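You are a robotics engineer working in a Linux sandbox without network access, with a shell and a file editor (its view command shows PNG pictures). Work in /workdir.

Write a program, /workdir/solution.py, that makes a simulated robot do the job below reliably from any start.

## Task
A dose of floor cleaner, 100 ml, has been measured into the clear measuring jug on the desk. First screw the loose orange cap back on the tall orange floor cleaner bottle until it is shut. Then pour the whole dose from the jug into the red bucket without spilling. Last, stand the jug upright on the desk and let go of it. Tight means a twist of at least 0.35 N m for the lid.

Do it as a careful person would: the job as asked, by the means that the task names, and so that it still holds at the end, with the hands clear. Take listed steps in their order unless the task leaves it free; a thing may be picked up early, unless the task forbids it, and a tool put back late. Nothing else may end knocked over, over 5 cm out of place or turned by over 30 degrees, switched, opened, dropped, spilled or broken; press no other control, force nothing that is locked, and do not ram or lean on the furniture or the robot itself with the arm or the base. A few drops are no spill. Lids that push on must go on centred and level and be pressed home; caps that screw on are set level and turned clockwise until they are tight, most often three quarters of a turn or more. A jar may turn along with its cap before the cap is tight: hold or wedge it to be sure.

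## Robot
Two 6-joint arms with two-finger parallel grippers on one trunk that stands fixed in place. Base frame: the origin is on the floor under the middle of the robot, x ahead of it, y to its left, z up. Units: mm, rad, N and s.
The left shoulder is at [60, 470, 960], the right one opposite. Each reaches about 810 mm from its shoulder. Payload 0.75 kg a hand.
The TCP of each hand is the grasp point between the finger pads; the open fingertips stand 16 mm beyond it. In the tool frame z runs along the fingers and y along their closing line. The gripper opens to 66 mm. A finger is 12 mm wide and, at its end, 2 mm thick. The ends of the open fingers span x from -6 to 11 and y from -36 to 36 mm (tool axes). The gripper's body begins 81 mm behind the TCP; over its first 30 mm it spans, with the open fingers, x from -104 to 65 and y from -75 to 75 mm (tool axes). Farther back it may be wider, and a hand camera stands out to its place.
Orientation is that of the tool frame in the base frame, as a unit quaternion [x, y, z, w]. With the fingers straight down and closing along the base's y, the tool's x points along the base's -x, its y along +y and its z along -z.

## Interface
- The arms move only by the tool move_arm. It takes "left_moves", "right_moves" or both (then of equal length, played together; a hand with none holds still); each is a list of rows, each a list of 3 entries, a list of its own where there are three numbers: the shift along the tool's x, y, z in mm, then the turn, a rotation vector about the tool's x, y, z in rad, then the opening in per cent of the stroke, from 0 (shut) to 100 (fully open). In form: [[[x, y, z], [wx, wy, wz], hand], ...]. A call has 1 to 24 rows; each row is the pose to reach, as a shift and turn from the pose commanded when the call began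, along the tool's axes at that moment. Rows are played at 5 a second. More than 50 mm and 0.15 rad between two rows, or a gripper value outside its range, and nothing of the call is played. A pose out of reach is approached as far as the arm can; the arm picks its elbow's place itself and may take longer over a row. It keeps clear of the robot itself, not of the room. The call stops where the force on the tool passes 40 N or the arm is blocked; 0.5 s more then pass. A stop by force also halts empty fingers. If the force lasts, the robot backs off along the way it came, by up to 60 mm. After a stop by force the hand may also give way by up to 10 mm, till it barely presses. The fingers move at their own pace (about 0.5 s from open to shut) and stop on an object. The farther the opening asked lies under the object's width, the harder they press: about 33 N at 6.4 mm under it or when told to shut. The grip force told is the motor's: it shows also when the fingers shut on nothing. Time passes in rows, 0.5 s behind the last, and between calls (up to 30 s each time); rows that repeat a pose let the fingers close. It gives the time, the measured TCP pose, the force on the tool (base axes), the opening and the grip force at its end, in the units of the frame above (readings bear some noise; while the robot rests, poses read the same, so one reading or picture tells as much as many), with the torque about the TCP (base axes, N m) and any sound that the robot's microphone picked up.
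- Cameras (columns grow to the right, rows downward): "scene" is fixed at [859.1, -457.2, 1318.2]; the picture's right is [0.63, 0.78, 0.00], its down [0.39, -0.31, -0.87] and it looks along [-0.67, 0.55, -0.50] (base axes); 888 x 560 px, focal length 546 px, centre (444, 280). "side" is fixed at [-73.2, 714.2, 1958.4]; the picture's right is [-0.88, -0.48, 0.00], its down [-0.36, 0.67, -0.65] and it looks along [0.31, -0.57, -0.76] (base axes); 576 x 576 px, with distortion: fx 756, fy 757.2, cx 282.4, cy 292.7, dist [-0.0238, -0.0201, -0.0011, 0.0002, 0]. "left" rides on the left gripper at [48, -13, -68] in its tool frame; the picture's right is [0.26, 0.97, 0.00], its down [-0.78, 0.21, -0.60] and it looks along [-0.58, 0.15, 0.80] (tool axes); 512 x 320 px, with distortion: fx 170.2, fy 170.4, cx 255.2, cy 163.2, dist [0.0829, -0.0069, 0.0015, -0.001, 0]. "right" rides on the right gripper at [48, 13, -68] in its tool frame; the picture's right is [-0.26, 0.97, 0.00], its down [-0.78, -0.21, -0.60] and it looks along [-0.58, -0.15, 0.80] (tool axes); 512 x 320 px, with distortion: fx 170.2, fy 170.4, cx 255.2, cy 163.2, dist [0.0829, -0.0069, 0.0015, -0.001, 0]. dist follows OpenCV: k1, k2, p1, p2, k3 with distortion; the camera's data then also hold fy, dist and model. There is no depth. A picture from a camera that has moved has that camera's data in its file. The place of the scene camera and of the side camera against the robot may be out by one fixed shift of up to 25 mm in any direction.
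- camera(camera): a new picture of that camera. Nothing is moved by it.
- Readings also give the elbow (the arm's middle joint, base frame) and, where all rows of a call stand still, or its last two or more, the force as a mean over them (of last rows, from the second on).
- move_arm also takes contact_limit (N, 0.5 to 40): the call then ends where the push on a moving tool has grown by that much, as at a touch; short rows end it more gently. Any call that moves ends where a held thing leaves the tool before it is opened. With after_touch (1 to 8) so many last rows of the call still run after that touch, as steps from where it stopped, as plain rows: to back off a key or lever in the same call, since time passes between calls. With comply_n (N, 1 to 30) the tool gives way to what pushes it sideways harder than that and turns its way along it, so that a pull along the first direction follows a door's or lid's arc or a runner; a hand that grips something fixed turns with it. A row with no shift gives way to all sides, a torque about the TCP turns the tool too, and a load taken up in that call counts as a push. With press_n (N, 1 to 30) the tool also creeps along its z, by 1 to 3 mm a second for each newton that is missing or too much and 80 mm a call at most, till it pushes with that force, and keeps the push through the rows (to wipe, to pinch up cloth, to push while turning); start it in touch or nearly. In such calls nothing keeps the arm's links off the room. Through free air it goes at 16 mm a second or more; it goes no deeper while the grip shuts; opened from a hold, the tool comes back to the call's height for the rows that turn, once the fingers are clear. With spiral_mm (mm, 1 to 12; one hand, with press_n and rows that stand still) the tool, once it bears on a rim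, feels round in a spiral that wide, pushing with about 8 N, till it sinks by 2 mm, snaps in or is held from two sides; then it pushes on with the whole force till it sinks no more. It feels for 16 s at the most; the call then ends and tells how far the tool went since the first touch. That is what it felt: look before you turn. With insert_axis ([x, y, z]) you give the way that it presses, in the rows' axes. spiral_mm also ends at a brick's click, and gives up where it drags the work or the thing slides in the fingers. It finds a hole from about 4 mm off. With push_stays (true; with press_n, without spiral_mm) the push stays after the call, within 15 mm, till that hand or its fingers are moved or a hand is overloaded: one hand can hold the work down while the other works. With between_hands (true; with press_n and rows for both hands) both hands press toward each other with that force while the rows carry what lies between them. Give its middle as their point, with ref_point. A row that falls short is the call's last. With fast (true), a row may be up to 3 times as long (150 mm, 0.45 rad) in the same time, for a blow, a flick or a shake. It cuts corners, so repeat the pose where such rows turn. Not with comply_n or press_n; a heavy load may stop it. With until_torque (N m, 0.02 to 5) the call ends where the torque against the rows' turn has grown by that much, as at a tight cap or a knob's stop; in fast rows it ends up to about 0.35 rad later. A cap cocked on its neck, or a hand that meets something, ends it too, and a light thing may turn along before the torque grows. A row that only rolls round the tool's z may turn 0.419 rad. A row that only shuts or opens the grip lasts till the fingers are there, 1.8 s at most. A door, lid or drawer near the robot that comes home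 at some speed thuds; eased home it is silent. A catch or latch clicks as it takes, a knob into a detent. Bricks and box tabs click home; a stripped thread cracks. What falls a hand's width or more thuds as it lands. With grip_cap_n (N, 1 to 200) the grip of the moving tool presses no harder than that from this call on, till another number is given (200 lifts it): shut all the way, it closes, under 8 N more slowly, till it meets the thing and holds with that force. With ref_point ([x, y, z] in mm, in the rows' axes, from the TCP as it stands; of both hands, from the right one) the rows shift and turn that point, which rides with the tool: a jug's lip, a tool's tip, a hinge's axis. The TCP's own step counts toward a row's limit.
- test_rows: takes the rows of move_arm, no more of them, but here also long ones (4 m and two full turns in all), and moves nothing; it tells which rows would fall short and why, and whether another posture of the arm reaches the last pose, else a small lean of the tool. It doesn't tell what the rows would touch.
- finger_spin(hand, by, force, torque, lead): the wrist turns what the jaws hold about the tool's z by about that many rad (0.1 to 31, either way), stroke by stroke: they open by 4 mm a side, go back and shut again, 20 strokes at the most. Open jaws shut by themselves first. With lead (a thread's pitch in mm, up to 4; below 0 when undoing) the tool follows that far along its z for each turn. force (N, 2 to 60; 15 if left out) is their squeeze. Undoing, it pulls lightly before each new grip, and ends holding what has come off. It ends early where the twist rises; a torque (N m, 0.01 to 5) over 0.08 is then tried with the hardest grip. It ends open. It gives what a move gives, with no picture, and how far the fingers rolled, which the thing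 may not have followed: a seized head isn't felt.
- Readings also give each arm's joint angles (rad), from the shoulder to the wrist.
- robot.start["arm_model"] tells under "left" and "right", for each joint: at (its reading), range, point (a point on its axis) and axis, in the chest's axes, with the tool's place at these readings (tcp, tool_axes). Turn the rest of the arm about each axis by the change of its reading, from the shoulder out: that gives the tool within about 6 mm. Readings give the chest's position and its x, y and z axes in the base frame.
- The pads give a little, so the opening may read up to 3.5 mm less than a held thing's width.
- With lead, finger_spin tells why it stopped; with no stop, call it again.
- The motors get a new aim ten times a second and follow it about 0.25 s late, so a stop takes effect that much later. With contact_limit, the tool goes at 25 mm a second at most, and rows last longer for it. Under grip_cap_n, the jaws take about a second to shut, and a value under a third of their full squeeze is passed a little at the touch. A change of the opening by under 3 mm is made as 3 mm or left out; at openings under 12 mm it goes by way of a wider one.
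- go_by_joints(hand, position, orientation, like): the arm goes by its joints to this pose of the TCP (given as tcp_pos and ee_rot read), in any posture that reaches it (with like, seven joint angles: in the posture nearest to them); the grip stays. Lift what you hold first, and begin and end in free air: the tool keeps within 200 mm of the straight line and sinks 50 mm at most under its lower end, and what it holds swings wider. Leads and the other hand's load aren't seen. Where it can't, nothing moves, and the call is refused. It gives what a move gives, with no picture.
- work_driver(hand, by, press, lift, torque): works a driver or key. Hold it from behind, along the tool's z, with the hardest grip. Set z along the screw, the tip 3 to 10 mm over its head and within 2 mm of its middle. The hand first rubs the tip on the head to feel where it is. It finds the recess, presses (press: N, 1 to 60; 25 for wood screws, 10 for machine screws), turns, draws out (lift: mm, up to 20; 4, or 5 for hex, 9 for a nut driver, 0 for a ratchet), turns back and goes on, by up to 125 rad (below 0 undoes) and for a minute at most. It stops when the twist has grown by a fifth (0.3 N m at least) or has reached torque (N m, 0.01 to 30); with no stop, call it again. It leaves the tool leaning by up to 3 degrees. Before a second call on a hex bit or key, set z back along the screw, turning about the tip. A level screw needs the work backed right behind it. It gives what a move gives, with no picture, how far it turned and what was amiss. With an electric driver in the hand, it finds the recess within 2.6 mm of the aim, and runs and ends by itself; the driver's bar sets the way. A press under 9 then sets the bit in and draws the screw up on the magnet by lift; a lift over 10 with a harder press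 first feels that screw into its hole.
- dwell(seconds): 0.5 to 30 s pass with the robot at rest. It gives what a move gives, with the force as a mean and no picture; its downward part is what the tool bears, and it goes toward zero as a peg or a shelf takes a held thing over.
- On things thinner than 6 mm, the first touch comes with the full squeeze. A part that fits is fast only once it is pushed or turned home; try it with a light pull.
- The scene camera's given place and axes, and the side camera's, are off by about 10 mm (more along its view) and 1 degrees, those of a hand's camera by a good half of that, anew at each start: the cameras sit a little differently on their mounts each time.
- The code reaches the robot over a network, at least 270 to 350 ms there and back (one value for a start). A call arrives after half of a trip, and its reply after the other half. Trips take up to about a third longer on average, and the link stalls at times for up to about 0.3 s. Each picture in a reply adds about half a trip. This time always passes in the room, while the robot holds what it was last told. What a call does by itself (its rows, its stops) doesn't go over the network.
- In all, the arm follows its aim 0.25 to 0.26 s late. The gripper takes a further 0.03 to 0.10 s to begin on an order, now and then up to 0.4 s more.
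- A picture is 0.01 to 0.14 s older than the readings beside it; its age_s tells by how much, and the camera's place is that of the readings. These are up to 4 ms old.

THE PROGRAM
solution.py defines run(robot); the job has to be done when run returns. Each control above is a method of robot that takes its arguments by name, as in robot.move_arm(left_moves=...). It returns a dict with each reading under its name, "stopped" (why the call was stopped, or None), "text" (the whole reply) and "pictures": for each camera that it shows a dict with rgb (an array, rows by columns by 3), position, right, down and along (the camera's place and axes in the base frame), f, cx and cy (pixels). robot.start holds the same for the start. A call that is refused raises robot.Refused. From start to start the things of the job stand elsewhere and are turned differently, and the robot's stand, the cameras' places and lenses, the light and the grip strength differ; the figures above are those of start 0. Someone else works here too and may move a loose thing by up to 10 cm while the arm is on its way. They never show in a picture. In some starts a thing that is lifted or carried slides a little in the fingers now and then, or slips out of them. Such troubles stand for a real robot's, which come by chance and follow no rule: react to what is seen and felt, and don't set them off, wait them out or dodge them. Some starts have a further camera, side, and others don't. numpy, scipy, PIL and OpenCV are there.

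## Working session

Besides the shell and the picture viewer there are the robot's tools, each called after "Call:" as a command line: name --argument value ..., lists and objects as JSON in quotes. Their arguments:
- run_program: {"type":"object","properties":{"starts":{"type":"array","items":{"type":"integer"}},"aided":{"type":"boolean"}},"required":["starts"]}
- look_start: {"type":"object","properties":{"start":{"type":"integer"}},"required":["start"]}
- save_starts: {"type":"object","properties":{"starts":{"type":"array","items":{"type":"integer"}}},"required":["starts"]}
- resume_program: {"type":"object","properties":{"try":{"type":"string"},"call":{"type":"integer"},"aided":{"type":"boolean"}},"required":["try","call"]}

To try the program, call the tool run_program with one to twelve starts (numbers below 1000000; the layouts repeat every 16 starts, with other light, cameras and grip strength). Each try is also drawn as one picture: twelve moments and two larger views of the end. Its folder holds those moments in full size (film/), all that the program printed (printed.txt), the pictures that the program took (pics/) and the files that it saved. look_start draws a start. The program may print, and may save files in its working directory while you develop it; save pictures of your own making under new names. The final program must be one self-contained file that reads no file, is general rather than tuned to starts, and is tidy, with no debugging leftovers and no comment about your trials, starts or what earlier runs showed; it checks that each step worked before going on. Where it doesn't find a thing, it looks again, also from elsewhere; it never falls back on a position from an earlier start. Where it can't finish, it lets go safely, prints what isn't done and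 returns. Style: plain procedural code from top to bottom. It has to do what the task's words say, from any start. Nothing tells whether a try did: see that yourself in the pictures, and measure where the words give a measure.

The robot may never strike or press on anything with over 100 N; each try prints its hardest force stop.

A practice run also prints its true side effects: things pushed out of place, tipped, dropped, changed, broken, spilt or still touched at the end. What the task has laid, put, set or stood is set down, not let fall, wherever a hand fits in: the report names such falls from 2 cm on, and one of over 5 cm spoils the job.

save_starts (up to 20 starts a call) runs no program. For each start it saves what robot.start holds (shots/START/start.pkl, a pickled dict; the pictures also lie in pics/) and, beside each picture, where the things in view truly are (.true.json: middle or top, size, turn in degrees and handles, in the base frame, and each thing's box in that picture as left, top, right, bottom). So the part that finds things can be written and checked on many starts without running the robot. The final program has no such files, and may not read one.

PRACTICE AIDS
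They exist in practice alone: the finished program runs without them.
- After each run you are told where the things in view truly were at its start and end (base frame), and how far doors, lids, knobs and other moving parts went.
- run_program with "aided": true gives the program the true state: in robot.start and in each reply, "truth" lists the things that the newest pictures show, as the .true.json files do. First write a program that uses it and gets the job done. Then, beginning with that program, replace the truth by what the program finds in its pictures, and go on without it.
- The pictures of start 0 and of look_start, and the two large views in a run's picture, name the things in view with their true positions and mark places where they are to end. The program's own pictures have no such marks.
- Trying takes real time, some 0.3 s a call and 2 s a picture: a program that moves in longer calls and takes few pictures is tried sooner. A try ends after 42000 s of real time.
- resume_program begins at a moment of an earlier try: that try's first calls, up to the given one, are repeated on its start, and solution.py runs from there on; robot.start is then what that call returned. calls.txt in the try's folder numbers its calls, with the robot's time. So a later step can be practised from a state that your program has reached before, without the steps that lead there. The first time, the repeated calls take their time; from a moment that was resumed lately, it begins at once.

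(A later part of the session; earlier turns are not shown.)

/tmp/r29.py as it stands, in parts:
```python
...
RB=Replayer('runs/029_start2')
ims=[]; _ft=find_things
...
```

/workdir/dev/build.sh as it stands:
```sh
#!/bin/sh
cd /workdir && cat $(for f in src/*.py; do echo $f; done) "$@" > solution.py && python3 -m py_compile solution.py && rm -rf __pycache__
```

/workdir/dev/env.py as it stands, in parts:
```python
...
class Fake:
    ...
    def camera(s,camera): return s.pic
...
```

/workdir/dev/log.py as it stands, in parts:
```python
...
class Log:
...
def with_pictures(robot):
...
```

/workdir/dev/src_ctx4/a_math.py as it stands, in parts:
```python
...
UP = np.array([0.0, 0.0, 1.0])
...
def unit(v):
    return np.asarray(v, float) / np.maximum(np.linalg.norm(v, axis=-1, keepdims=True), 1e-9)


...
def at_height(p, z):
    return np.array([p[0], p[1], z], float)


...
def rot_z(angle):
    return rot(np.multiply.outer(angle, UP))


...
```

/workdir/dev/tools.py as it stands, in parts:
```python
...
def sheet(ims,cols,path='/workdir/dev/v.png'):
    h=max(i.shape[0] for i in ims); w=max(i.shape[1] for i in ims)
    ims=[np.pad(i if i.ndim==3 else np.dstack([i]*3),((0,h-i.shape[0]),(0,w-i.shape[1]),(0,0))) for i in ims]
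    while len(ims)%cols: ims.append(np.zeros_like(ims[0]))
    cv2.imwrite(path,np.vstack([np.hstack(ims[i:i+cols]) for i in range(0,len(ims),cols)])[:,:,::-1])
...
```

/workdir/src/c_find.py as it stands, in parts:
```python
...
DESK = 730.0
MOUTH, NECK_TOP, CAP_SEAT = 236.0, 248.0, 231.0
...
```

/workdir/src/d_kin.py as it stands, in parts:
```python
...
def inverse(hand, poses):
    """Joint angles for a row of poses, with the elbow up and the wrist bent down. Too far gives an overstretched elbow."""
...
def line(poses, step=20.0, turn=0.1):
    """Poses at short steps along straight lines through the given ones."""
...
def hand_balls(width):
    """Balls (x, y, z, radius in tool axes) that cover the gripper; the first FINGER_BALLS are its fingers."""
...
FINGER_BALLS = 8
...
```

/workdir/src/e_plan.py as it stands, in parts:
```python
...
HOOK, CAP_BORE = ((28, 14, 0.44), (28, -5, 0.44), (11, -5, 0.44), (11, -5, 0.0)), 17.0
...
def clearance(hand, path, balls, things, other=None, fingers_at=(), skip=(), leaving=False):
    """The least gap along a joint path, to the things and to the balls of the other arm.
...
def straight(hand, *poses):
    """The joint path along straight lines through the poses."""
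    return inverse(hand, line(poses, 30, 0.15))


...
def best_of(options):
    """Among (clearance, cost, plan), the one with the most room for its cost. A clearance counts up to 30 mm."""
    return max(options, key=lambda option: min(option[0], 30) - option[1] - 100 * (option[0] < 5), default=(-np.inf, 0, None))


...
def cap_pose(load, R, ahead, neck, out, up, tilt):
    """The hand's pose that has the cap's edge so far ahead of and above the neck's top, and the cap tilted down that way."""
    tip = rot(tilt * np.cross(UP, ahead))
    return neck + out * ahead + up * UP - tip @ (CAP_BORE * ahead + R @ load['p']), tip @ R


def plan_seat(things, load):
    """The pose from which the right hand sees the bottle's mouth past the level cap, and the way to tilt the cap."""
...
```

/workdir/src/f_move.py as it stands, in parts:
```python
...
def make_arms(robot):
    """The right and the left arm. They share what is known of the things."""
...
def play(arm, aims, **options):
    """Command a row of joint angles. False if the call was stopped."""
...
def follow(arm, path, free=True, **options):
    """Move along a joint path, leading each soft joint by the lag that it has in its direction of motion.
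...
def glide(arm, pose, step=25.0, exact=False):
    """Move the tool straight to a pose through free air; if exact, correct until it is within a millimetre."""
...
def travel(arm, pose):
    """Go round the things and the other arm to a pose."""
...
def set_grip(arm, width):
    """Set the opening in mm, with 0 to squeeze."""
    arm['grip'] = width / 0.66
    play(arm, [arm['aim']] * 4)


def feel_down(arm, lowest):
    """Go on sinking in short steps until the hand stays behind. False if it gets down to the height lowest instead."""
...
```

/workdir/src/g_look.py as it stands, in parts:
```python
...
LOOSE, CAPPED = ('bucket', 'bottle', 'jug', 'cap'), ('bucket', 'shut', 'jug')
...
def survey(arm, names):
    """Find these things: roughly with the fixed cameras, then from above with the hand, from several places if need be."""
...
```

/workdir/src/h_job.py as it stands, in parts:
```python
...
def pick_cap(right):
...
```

View /workdir/dev/v.png

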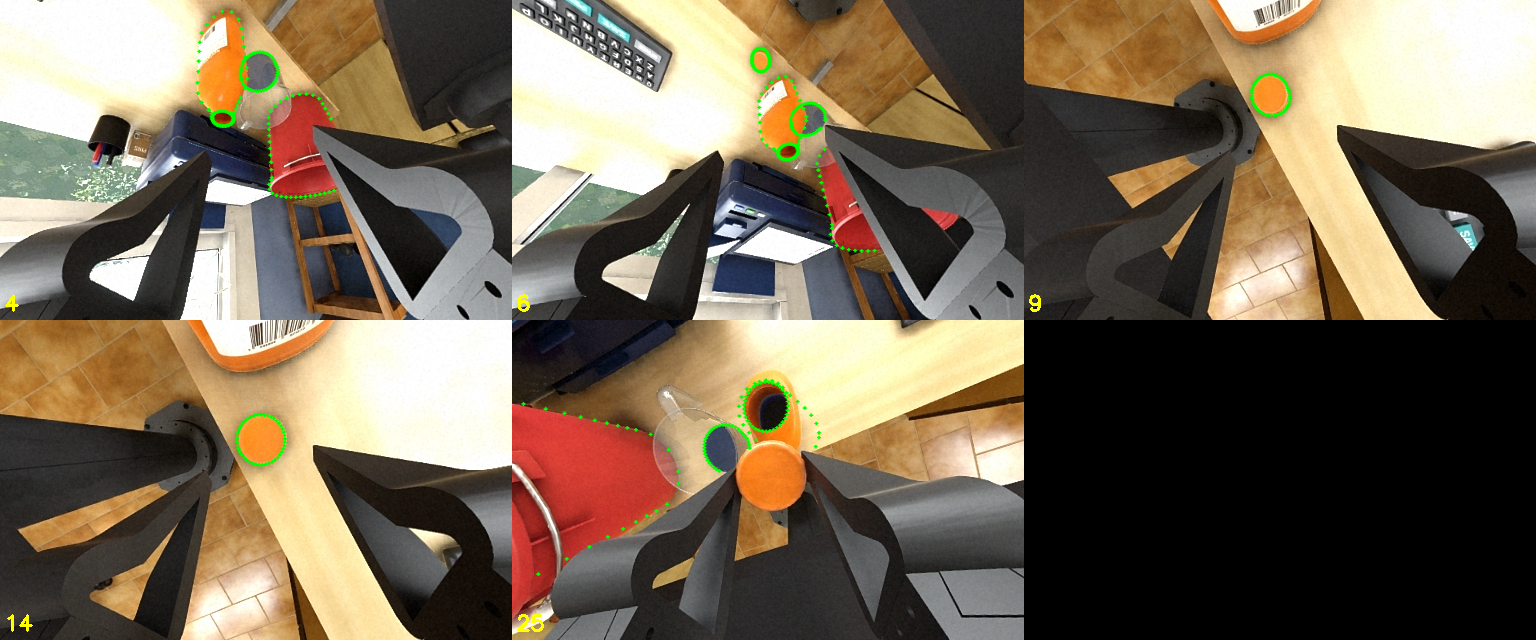

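```bash
cd /workdir && cat >> /tmp/r29.py <<'E'
import shutil
L=RB.L
pic=L[25][2]['pictures']['right']; print(L[25][2]['truth'])
a=big(pic['rgb'][30:220,150:360],4); b=big(ims[-1][30:220,150:360],4)
sheet([a,b],2)
E
python3 /tmp/r29.py | tail -1
```

```text
[{'name': 'cleaner bottle', 'centre': [411.0, -54.0, 854.0], 'size': [100.0, 62.0, 248.0], 'yaw': 170.0, 'tilt': 0, 'foot_top_z': [730.0, 978.0]}, {'name': 'measuring jug', 'centre': [429.0, 66.0, 802.0], 'size': [173.0, 120.0, 145.0], 'yaw': 4.0, 'tilt': 0, 'foot_top_z': [730.0, 875.0], 'handles': [[509.0, 72.0, 810.0]]}, {'name': 'bucket', 'centre': [450.0, 290.0, 862.0], 'size': [260.0, 256.0, 265.0], 'yaw': -90.0, 'tilt': 0, 'foot_top_z': [730.0, 995.0]}, {'name': 'office desk', 'top': [450.0, 130.0, 730.0], 'size': [480.0, 190.0], 'yaw': -90.0}, {'name': 'lid', 'centre': [368.0, -45.0, 1006.0], 'size': [40.0, 40.0, 24.0], 'yaw': -177.0, 'tilt': 4, 'foot_top_z': [992.0, 1019.0]}, {'name': 'bucket handle', 'centre': [326.0, 290.0, 968.0], 'handles': [[314.0, 290.0, 968.0]], 'moves': 'turns', 'axis': [0.0, -1.0, 0.0], 'pivot': [450.0, 290.0, 975.0], 'now': 93.0, 'shut_open': [93.0, -93.0]}, {'name': 'printer scan key', 'centre': [657.0, -12.0, 922.0], 'handles': [[657.0, -12.0, 925.0]], 'moves': 'slides', 'axis': [0.0, 0.0, -1.0], 'now': -0.0, 'shut_open': [0.0, 2.0]}, {'name': 'printer copy key', 'centre': [657.0, 24.0, 922.0], 'handles': [[657.0, 24.0, 925.0]], 'moves': 'slides', 'axis': [0.0, 0.0, -1.0], 'now': -0.0, 'shut_open': [0.0, 2.0]}, {'name': 'printer power key', 'centre': [657.0, 60.0, 922.0], 'handles': [[657.0, 60.0, 925.0]], 'moves': 'slides', 'axis': [0.0, 0.0, -1.0], 'now': -0.0, 'shut_open': [0.0, 2.0]}, {'name': 'ink hatch', 'centre': [746.0, 15.0, 936.0], 'handles': [[711.0, 15.0, 940.0]], 'moves':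 'turns', 'axis': [0.0, 1.0, 0.0], 'pivot': [788.0, 15.0, 942.0], 'now': -0.0, 'shut_open': [0.0, 95.0]}, {'name': 'keyboard space key', 'centre': [488.0, -320.0, 746.0], 'handles': [[488.0, -320.0, 749.0]], 'moves': 'slides', 'axis': [0.0, 0.0, -1.0], 'now': -0.0, 'shut_open': [0.0, 2.0]}, {'name': 'printer output flap', 'centre': [636.0, 185.0, 814.0], 'handles': [[625.0, 185.0, 838.0]], 'moves': 'turns', 'axis': [0.0, -1.0, 0.0], 'pivot': [640.0, 185.0, 777.0], 'now': 0.0, 'shut_open': [0.0, 90.0]}, {'name': 'keyboard z key', 'centre': [515.0, -313.0, 746.0], 'handles': [[515.0, -313.0, 749.0]], 'moves': 'slides', 'axis': [0.0, 0.0, -1.0], 'now': -0.0, 'shut_open': [0.0, 2.0]}, {'name': 'keyboard a key', 'centre': [534.0, -310.0, 746.0], 'handles': [[534.0, -310.0, 749.0]], 'moves': 'slides', 'axis': [0.0, 0.0, -1.0], 'now': -0.0, 'shut_open': [0.0, 2.0]}, {'name': 'keyboard x key', 'centre': [514.0, -332.0, 746.0], 'handles': [[514.0, -332.0, 749.0]], 'moves': 'slides', 'axis': [0.0, 0.0, -1.0], 'now': -0.0, 'shut_open': [0.0, 2.0]}, {'name': 'keyboard q key', 'centre': [554.0, -308.0, 746.0], 'handles': [[554.0, -308.0, 749.0]], 'moves': 'slides', 'axis': [0.0, 0.0, -1.0], 'now': -0.0, 'shut_open': [0.0, 2.0]}]
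```

View /workdir/dev/v.png

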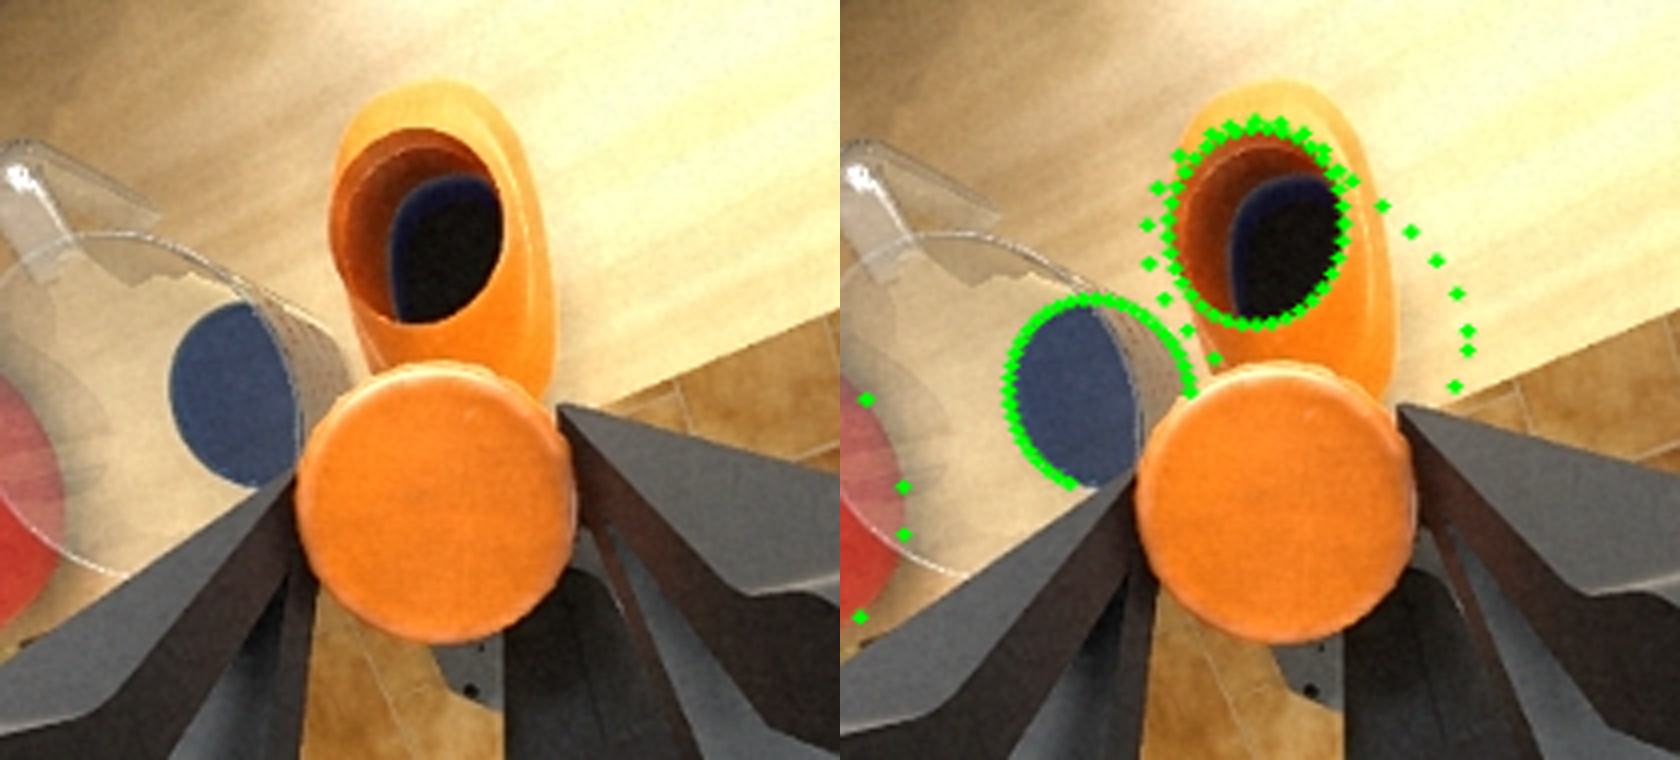

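```bash
cd /workdir
cat > dev/e17.py <<'E'
def lid(robot):
    T = robot.camera(camera='right').get('truth', [])
    g = lambda n: ([t for t in T if t['name'].endswith(n)] or [None])[0]
    l, b = g('lid'), g('bottle')
    return np.array(l['centre']), l['tilt'], np.array(b['centre']) if b else None
def run(robot):
    robot = with_pictures(Log(robot))
    right, left = make_arms(robot); things = right['things']
    survey(right, LOOSE); pick_cap(right)
    load = right['load']
    gap, _, (looking, ahead) = plan_seat(things, load)
    travel(right, looking); R = looking[1]
    y = unit(at_height(R[:, 1], 0)); x = np.cross(y, UP)
    def rel(): 
        c, t, b = lid(robot); d = c - b
        return np.array([d @ x, d @ y, c[2]]), t
    for e in ((0, 0), (3, 0), (-3, 0), (0, 3), (0, -3), (4, 4), (-5, -2)):
        for k in range(2):
            d, t = rel()
            glide(right, (right['p'] + (e[0] - d[0]) * x + (e[1] + 4 - d[1]) * y + (1006 - d[2]) * UP, R), step=10, exact=True)
        glide(right, (right['p'] - 9 * UP, R), step=2)
        felt = feel_down(right, right['p'][2] - 28)
        print(e, 'touch', felt, *rel(), end=' | ')
        p = right['p'].copy()
        follow(right, inverse('right', [(p + 1.5 * UP, R)]), free=False)
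        for w in (42, 46, 56): set_grip(right, w)
        print('open', *rel(), end=' | ')
        for s in (-9, 1):
            glide(right, (p + s * y + 0 * UP, R), step=3, exact=True)
            for w in (52, 48, 44, 40): right['grip'] = w / 0.66; play(right, [right['aim']] * 2)
            set_grip(right, 58)
            d, t = rel(); print('push', d, t, end=' | ')
            if d[2] < 977: break
        print('#', robot.n)
        if d[2] < 900: return
        glide(right, (p + (d[0] - e[0]) * x + (d[1] - e[1] - 4) * y + (d[2] - 990) * UP, R), step=4, exact=True)
        set_grip(right, 0)
        glide(right, (at_height(right['p'], p[2] + 18), R), step=3)
E
dev/build.sh dev/log.py dev/e17.py
```

```text
(no output)
```

Call:
resume_program --try "019_start2" --call 39 --aided true

```text
start 2: the program crashed; ended at 317 s after 176 calls; force stops 0; side effects: floor cleaner/cap on the floor; picture: runs/030_start2/film.png
truly, at the start (base frame, mm): cleaner bottle middle [465.0, -48.0, 854.0], turned 180.0 degrees; measuring jug middle [429.0, 66.0, 802.0], turned 4.0 degrees; bucket middle [450.0, 290.0, 862.0], turned -90.0 degrees; office desk top [450.0, 130.0, 730.0], turned -90.0 degrees; bucket handle middle [326.0, 290.0, 968.0], turned to 93.0 degrees (shut 93.0, open -93.0); keyboard mail key middle [478.0, -476.0, 746.0], slid to -0.0 (shut 0.0, open 2.0)
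truly, at the end (base frame, mm): cleaner bottle middle [406.0, -54.0, 854.0], turned 169.0 degrees; measuring jug middle [429.0, 66.0, 802.0], turned 4.0 degrees; bucket middle [450.0, 290.0, 862.0], turned -90.0 degrees; office desk top [450.0, 130.0, 730.0], turned -90.0 degrees; bucket handle middle [326.0, 290.0, 968.0], turned to 93.0 degrees (shut 93.0, open -93.0); printer scan key middle [657.0, -12.0, 922.0], slid to -0.0 (shut 0.0, open 2.0); printer copy key middle [657.0, 24.0, 922.0], slid to -0.0 (shut 0.0, open 2.0); printer power key middle [657.0, 60.0, 922.0], slid to -0.0 (shut 0.0, open 2.0); ink hatch middle [746.0, 15.0, 936.0], turned to -0.0 degrees (shut 0.0, open 95.0); keyboard space key middle [488.0, -320.0, 746.0], slid to -0.0 (shut 0.0, open 2.0); keyboard z key middle [515.0, -313.0, 746.0], slid to -0.0 (shut 0.0, open 2.0); keyboard a key middle [534.0, -310.0, 746.0], slid to -0.0 (shut 0.0, open 2.0); keyboard q key middle [554.0, -308.0, 746.0], slid to -0.0 (shut 0.0, open 2.0); printer output flap middle [636.0, 185.0, 814.0], turned to 0.0 degrees (shut 0.0, open 90.0); keyboard x key middle [514.0, -332.0, 746.0], slid to -0.0 (shut 0.0, open 2.0); keyboard s key middle [533.0, -329.0, 746.0], slid to -0.0 (shut 0.0, open 2.0)
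truly, parts that move: bucket handle turns from 93 (shut) to -93 (open) degrees: 93 at the start, 93 to 93 on the way, 93 at the end; keyboard mail key slides from 0 (shut) to 2 (open) mm: -0 at the start, -0 to -0 on the way, -0 at the end; printer scan key slides from 0 (shut) to 2 (open) mm: -0 at the start, -0 to -0 on the way, -0 at the end; printer copy key slides from 0 (shut) to 2 (open) mm: -0 at the start, -0 to -0 on the way, -0 at the end; printer power key slides from 0 (shut) to 2 (open) mm: -0 at the start, -0 to -0 on the way, -0 at the end; keyboard space key slides from 0 (shut) to 2 (open) mm: -0 at the start, -0 to -0 on the way, -0 at the end; keyboard z key slides from 0 (shut) to 2 (open) mm: -0 at the start, -0 to -0 on the way, -0 at the end; keyboard x key slides from 0 (shut) to 2 (open) mm: -0 at the start, -0 to -0 on the way, -0 at the end
(0, 0) touch True [  0.52   2.18 990.  ] 5 | open [  0.   0. 972.] 0 | push [  0.   0. 972.] 0 | # 58
(3, 0) touch True [  2.92   0.68 990.  ] 1 | open [  4.41   3.09 984.  ] 24 | push [  0.   0. 972.] 0 | # 100
(-3, 0) touch True [ -2.4    1.49 990.  ] 0 | open [ -6.53   1.55 983.  ] 30 | push [ -5.1   -0.17 983.  ] 23 | push [ -4.35   1.04 983.  ] 22 | # 146
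(0, 3) touch True [  1.33   7.5  997.  ] 22 | Traceback (most recent call last):
  File "<frozen runpy>", line 203, in _run_module_as_main
  File "<frozen runpy>", line 88, in _run_code
  File "solution.py", line 1310, in run
    print('open', *rel(), end=' | ')
                   ~~~^^
  File "solution.py", line 1298, in rel
    c, t, b = lid(robot); d = c - b
              ~~~^^^^^^^
  File "solution.py", line 1288, in lid
    return np.array(l['centre']), l['tilt'], np.array(b['centre']) if b else None
                    ~^^^^^^^^^^
TypeError: 'NoneType' object is not subscriptable
```

```bash
cd /workdir
cat > dev/e18.py <<'E'
def lid(robot):
    T = robot.camera(camera='right').get('truth', [])
    g = lambda n: ([t for t in T if t['name'].endswith(n)] or [None])[0]
    l, b = g('lid'), g('bottle')
    return np.array(l['centre']), l['tilt'], np.array(b['centre']) if b else None
def plan_seat(things, load):
    neck, options = at_height(things['bottle'], DESK + NECK_TOP), []
    for yaw, sense in product(np.arange(24) * np.pi / 12, (1, -1)):
        R = rot_z(yaw) @ load['R'].T
        ahead = sense * unit(at_height(R[:, 1], 0))
        path = straight('right', *(cap_pose(load, R, ahead, neck, *way) for way in ((28, 40, .44), *HOOK, (CAP_BORE, -18, 0))))
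        gap = clearance('right', path, hand_balls(48)[FINGER_BALLS:], things, skip=('bottle',))
        options.append((gap, abs(path[-1, 5]) / 2 + 20 * max(0, 0.9 - path[:, 2].min()) + 5 * np.ptp(path, axis=0).max(), (R, ahead)))
    return best_of(options)
def run(robot):
    robot = with_pictures(Log(robot))
    right, left = make_arms(robot); things = right['things']
    survey(right, LOOSE); pick_cap(right)
    load = right['load']
    gap, _, (R, ahead) = plan_seat(things, load); side = np.cross(UP, ahead)
    neck = at_height(things['bottle'], 978)
    pose = lambda *w: cap_pose(load, R, ahead, neck, *w)
    travel(right, pose(28, 40, .44)); print(gap, ahead, right['q'])
    def rel():
        c, t, b = lid(robot); d = c - b
        return np.array([d @ ahead, d @ side, c[2]]).round(), t
    for e in ((0, 0), (4, 0), (-4, 0), (0, 4), (0, -4), (4, 4), (-4, -4), (0, 7), (4, -7)):
        glide(right, pose(28, 14, .44), step=10, exact=True)
        c, t, b = lid(robot)
        neck[:] = at_height(b, 978) + e[0] * ahead + e[1] * side - (c - (right['p'] + right['R'] @ (load['p'] + load['R'] @ [0, 0, 12])))
        glide(right, pose(28, 8, .44), step=10, exact=True)
        glide(right, pose(28, -1, .44), step=2)
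        felt = feel_down(right, pose(28, -20, .44)[0][2])
        print(e, 'touch', felt, *rel(), end=' | ')
        neck[2] += right['p'][2] - pose(28, -9.5, .44)[0][2]
        dz = []
        for w in ((28, -5, .44), (18, -5, .44), (8, -5, .44), *np.linspace((8, -5, .44), (8, -5, 0), 7)[1:]):
            follow(right, inverse('right', line([(right['p'], right['R']), pose(*w)], 3))[1:], free=len(dz) > 0)
            dz.append(right['p'][2] - pose(*w)[0][2])
            if len(dz) == 3: print('pull', *rel(), end=' | ')
        print('level', *rel(), np.round(dz), end=' | ')
        feel_down(right, pose(8, -25, 0)[0][2])
        d, t = rel(); print('down', d, t, (right['p'][2] - pose(8, 0, 0)[0][2]).round(), '#', robot.n)
        follow(right, inverse('right', line([(right['p'], right['R']), pose(17, -12, 0), pose(17, 14, 0)] if d[2] < 980 else [(right['p'], right['R']), pose(8, 14, 0)], 3))[1:], free=False)
        if t > 15: return
E
dev/build.sh dev/log.py dev/e18.py
```

```text
(no output)
```

Call:
resume_program --try "019_start2" --call 39 --aided true

```text
start 2: the program ran to its end; ended at 496 s after 344 calls; force stops 0; side effects: floor cleaner/cap is still touched; picture: runs/031_start2/film.png
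truly, at the start (base frame, mm): cleaner bottle middle [465.0, -48.0, 854.0], turned 180.0 degrees; measuring jug middle [429.0, 66.0, 802.0], turned 4.0 degrees; bucket middle [450.0, 290.0, 862.0], turned -90.0 degrees; office desk top [450.0, 130.0, 730.0], turned -90.0 degrees; bucket handle middle [326.0, 290.0, 968.0], turned to 93.0 degrees (shut 93.0, open -93.0); keyboard mail key middle [478.0, -476.0, 746.0], slid to -0.0 (shut 0.0, open 2.0)
truly, at the end (base frame, mm): cleaner bottle middle [411.0, -64.0, 854.0], turned 172.0 degrees; measuring jug middle [429.0, 66.0, 802.0], turned 4.0 degrees; bucket middle [450.0, 290.0, 862.0], turned -90.0 degrees; office desk top [450.0, 130.0, 730.0], turned -90.0 degrees; lid middle [424.0, -76.0, 994.0], turned -62.0 degrees; printer scan key middle [657.0, -12.0, 922.0], slid to -0.0 (shut 0.0, open 2.0); printer copy key middle [657.0, 24.0, 922.0], slid to -0.0 (shut 0.0, open 2.0); bucket handle middle [326.0, 290.0, 968.0], turned to 93.0 degrees (shut 93.0, open -93.0); printer power key middle [657.0, 60.0, 922.0], slid to -0.0 (shut 0.0, open 2.0); ink hatch middle [746.0, 15.0, 936.0], turned to -0.0 degrees (shut 0.0, open 95.0); keyboard space key middle [488.0, -320.0, 746.0], slid to -0.0 (shut 0.0, open 2.0); keyboard z key middle [515.0, -313.0, 746.0], slid to -0.0 (shut 0.0, open 2.0); keyboard a key middle [534.0, -310.0, 746.0], slid to -0.0 (shut 0.0, open 2.0); keyboard q key middle [554.0, -308.0, 746.0], slid to -0.0 (shut 0.0, open 2.0); keyboard x key middle [514.0, -332.0, 746.0], slid to -0.0 (shut 0.0, open 2.0); keyboard s key middle [533.0, -329.0, 746.0], slid to -0.0 (shut 0.0, open 2.0)
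truly, parts that move: bucket handle turns from 93 (shut) to -93 (open) degrees: 93 at the start, 93 to 93 on the way, 93 at the end; keyboard mail key slides from 0 (shut) to 2 (open) mm: -0 at the start, -0 to -0 on the way, -0 at the end; printer scan key slides from 0 (shut) to 2 (open) mm: -0 at the start, -0 to -0 on the way, -0 at the end; printer copy key slides from 0 (shut) to 2 (open) mm: -0 at the start, -0 to -0 on the way, -0 at the end; printer power key slides from 0 (shut) to 2 (open) mm: -0 at the start, -0 to -0 on the way, -0 at the end; keyboard space key slides from 0 (shut) to 2 (open) mm: -0 at the start, -0 to -0 on the way, -0 at the end; keyboard z key slides from 0 (shut) to 2 (open) mm: -0 at the start, -0 to -0 on the way, -0 at the end; keyboard x key slides from 0 (shut) to 2 (open) mm: -0 at the start, -0 to -0 on the way, -0 at the end
159.2093611237123 [-1.   -0.03 -0.  ] [ 0.91  0.2   1.48 -0.05  0.88  2.35]
(0, 0) touch True [ 18.  -1. 986.] 25 | pull [  2.  -0. 989.] 24 | level [ -7.   0. 983.] 1 [-0.  2. -1.  2.  1. -0. -0.  0. -0.] | down [ -8.  -1. 976.] 2 -13.0 # 64
(4, 0) touch True [ 20.  -2. 985.] 25 | pull [  3.  -1. 990.] 25 | level [ -5.   0. 980.] 0 [-2. -2.  0.  1. -1. -1. -0.  0. -2.] | down [ -7.   0. 978.] 1 -10.0 # 104
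(-4, 0) touch True [ 10.  -0. 986.] 25 | pull [  0.   2. 991.] 25 | level [ -9.   0. 982.] 0 [-2.  3. -0.  0.  0.  0. -0. -2. -1.] | down [ -9.   0. 981.] 0 -7.0 # 142
(0, 4) touch True [ 17.   2. 987.] 25 | pull [  2.   3. 993.] 25 | level [ -6.   2. 984.] 1 [ 1.  4.  2. -1. -0. -0.  0. -1. -0.] | down [ -8.   0. 976.] 2 -14.0 # 185
(0, -4) touch True [ 11.  -1. 986.] 24 | pull [ -0.  -2. 990.] 24 | level [ -8.  -1. 984.] 2 [-0. -2. -1. -1. -1.  1.  0.  0. -0.] | down [ -8.  -2. 983.] 1 -6.0 # 220
(4, 4) touch True [ 23.   3. 986.] 24 | pull [  6.   5. 994.] 25 | level [ -5.   3. 984.] 1 [-1.  2.  3. -4. -1. -0.  1. -0.  0.] | down [ -2.   1. 973.] 1 -16.0 # 262
(-4, -4) touch True [ 12.  -3. 986.] 26 | pull [ -1.  -5. 999.] 26 | level [-11.  -4. 992.] 2 [3. 7. 9. 8. 8. 8. 8. 7. 7.] | down [-12.  -4. 991.] 3 1.0 # 298
(0, 7) touch True [ 15.   6. 985.] 25 | pull [  2.   8. 994.] 24 | level [ -6.   7. 985.] 22 [-2.  2.  4.  4. -1. -0.  1.  2.  3.] | down [ -6.   7. 985.] 22 -2.0 # 339
```

```bash
cd /workdir
cat dev/plantest.py; cat dev/vistest.py | head -40
```

```text
exec(open('/workdir/dev/env.py').read())
for st in range(16):
  try:
    T=layout(st); t=time.time()
    if st==6: T['jug'][1]=T['bucket'][1]-208
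    g0,_,sh=plan_bottle_shift(T); T=dict(T,bottle=T['bottle']+sh)
    gc,_,R=plan_pinch(T,'cap',CAP_GRIP)
    g,c,p=plan_hold(T); ask=abs(wrap(2*(p['azimuth']-T['bottle'][2])))/2
    o='%2d cap %2.0f lean %4.1f sh %s hold %.0f az %.0f ask %.0f dip %.2f roll %.0f mid %.1f |'%(st,gc,-R[2,0],sh[:2].round(),g,np.degrees(p['azimuth']),np.degrees(ask),p['dip'],p['roll'],p['middle'])
    del T['cap']
    g=plan_jug(T); gp,c,(carry,pour)=plan_pour(T,g)
    P=inverse('left',jug_poses(g,carry+pour))
    print(o,'pours %.0f R20 %.2f gap %.0f'%(np.degrees(g['pours']),g['R'][2,0],gp),(carry[2]-carry[0])[:4],'room %.2f'%joint_room(P),'%.1fs'%(time.time()-t))
  except Failed as e: print(o,e)
exec(open('/workdir/dev/env.py').read())
def dataset():
    D=[]
    for st in range(16):
        S,_=shot(st); rb=Fake([(0,0,S)]); rb.pic=S; th={}
        A=dict(zip(SIDE,make_arms(rb)))
        D.append((f's{st}',hand_view(A['right']),layout(st)))
    for i,cam,arm,T in replay('014'):
        if cam=='right' and i<8: D.append((f'014.{i}',hand_view(arm),layout(0)))
    return D
if __name__=='__main__':
    rng=np.random.default_rng(0); tot=[]
    for tag,v,T in dataset():
        out=[]; t=time.time()
        for k in range(4):
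            w=dict(v,R=rot(rng.normal(0,0.025,3)*[1,1,0]*(k>0))@v['R'])
            G={n:s+np.r_[rng.normal(0,12,2),rng.normal(0,.1)] for n,s in T.items()}
            fix,sp=find_things(w,G,50,HAND_DOUBT)
            e=max([np.linalg.norm((sp[n]-T[n])[:2]) for n in sp],default=np.nan); tot.append((e,len(sp)))
            out.append('%4s %4.0f [%3.0f]'%(''.join({'bucket':'K','bottle':'B','jug':'J','cap':'C'}[n] for n in sp),e,fix[0]))
        print('%-6s'%tag,' | '.join(out),'%.1fs'%((time.time()-t)/4))
    tot=np.array(tot); print('median',np.nanmedian(tot[:,0]),'p90',np.nanpercentile(tot[:,0],90),'found',tot[:,1].mean())
```

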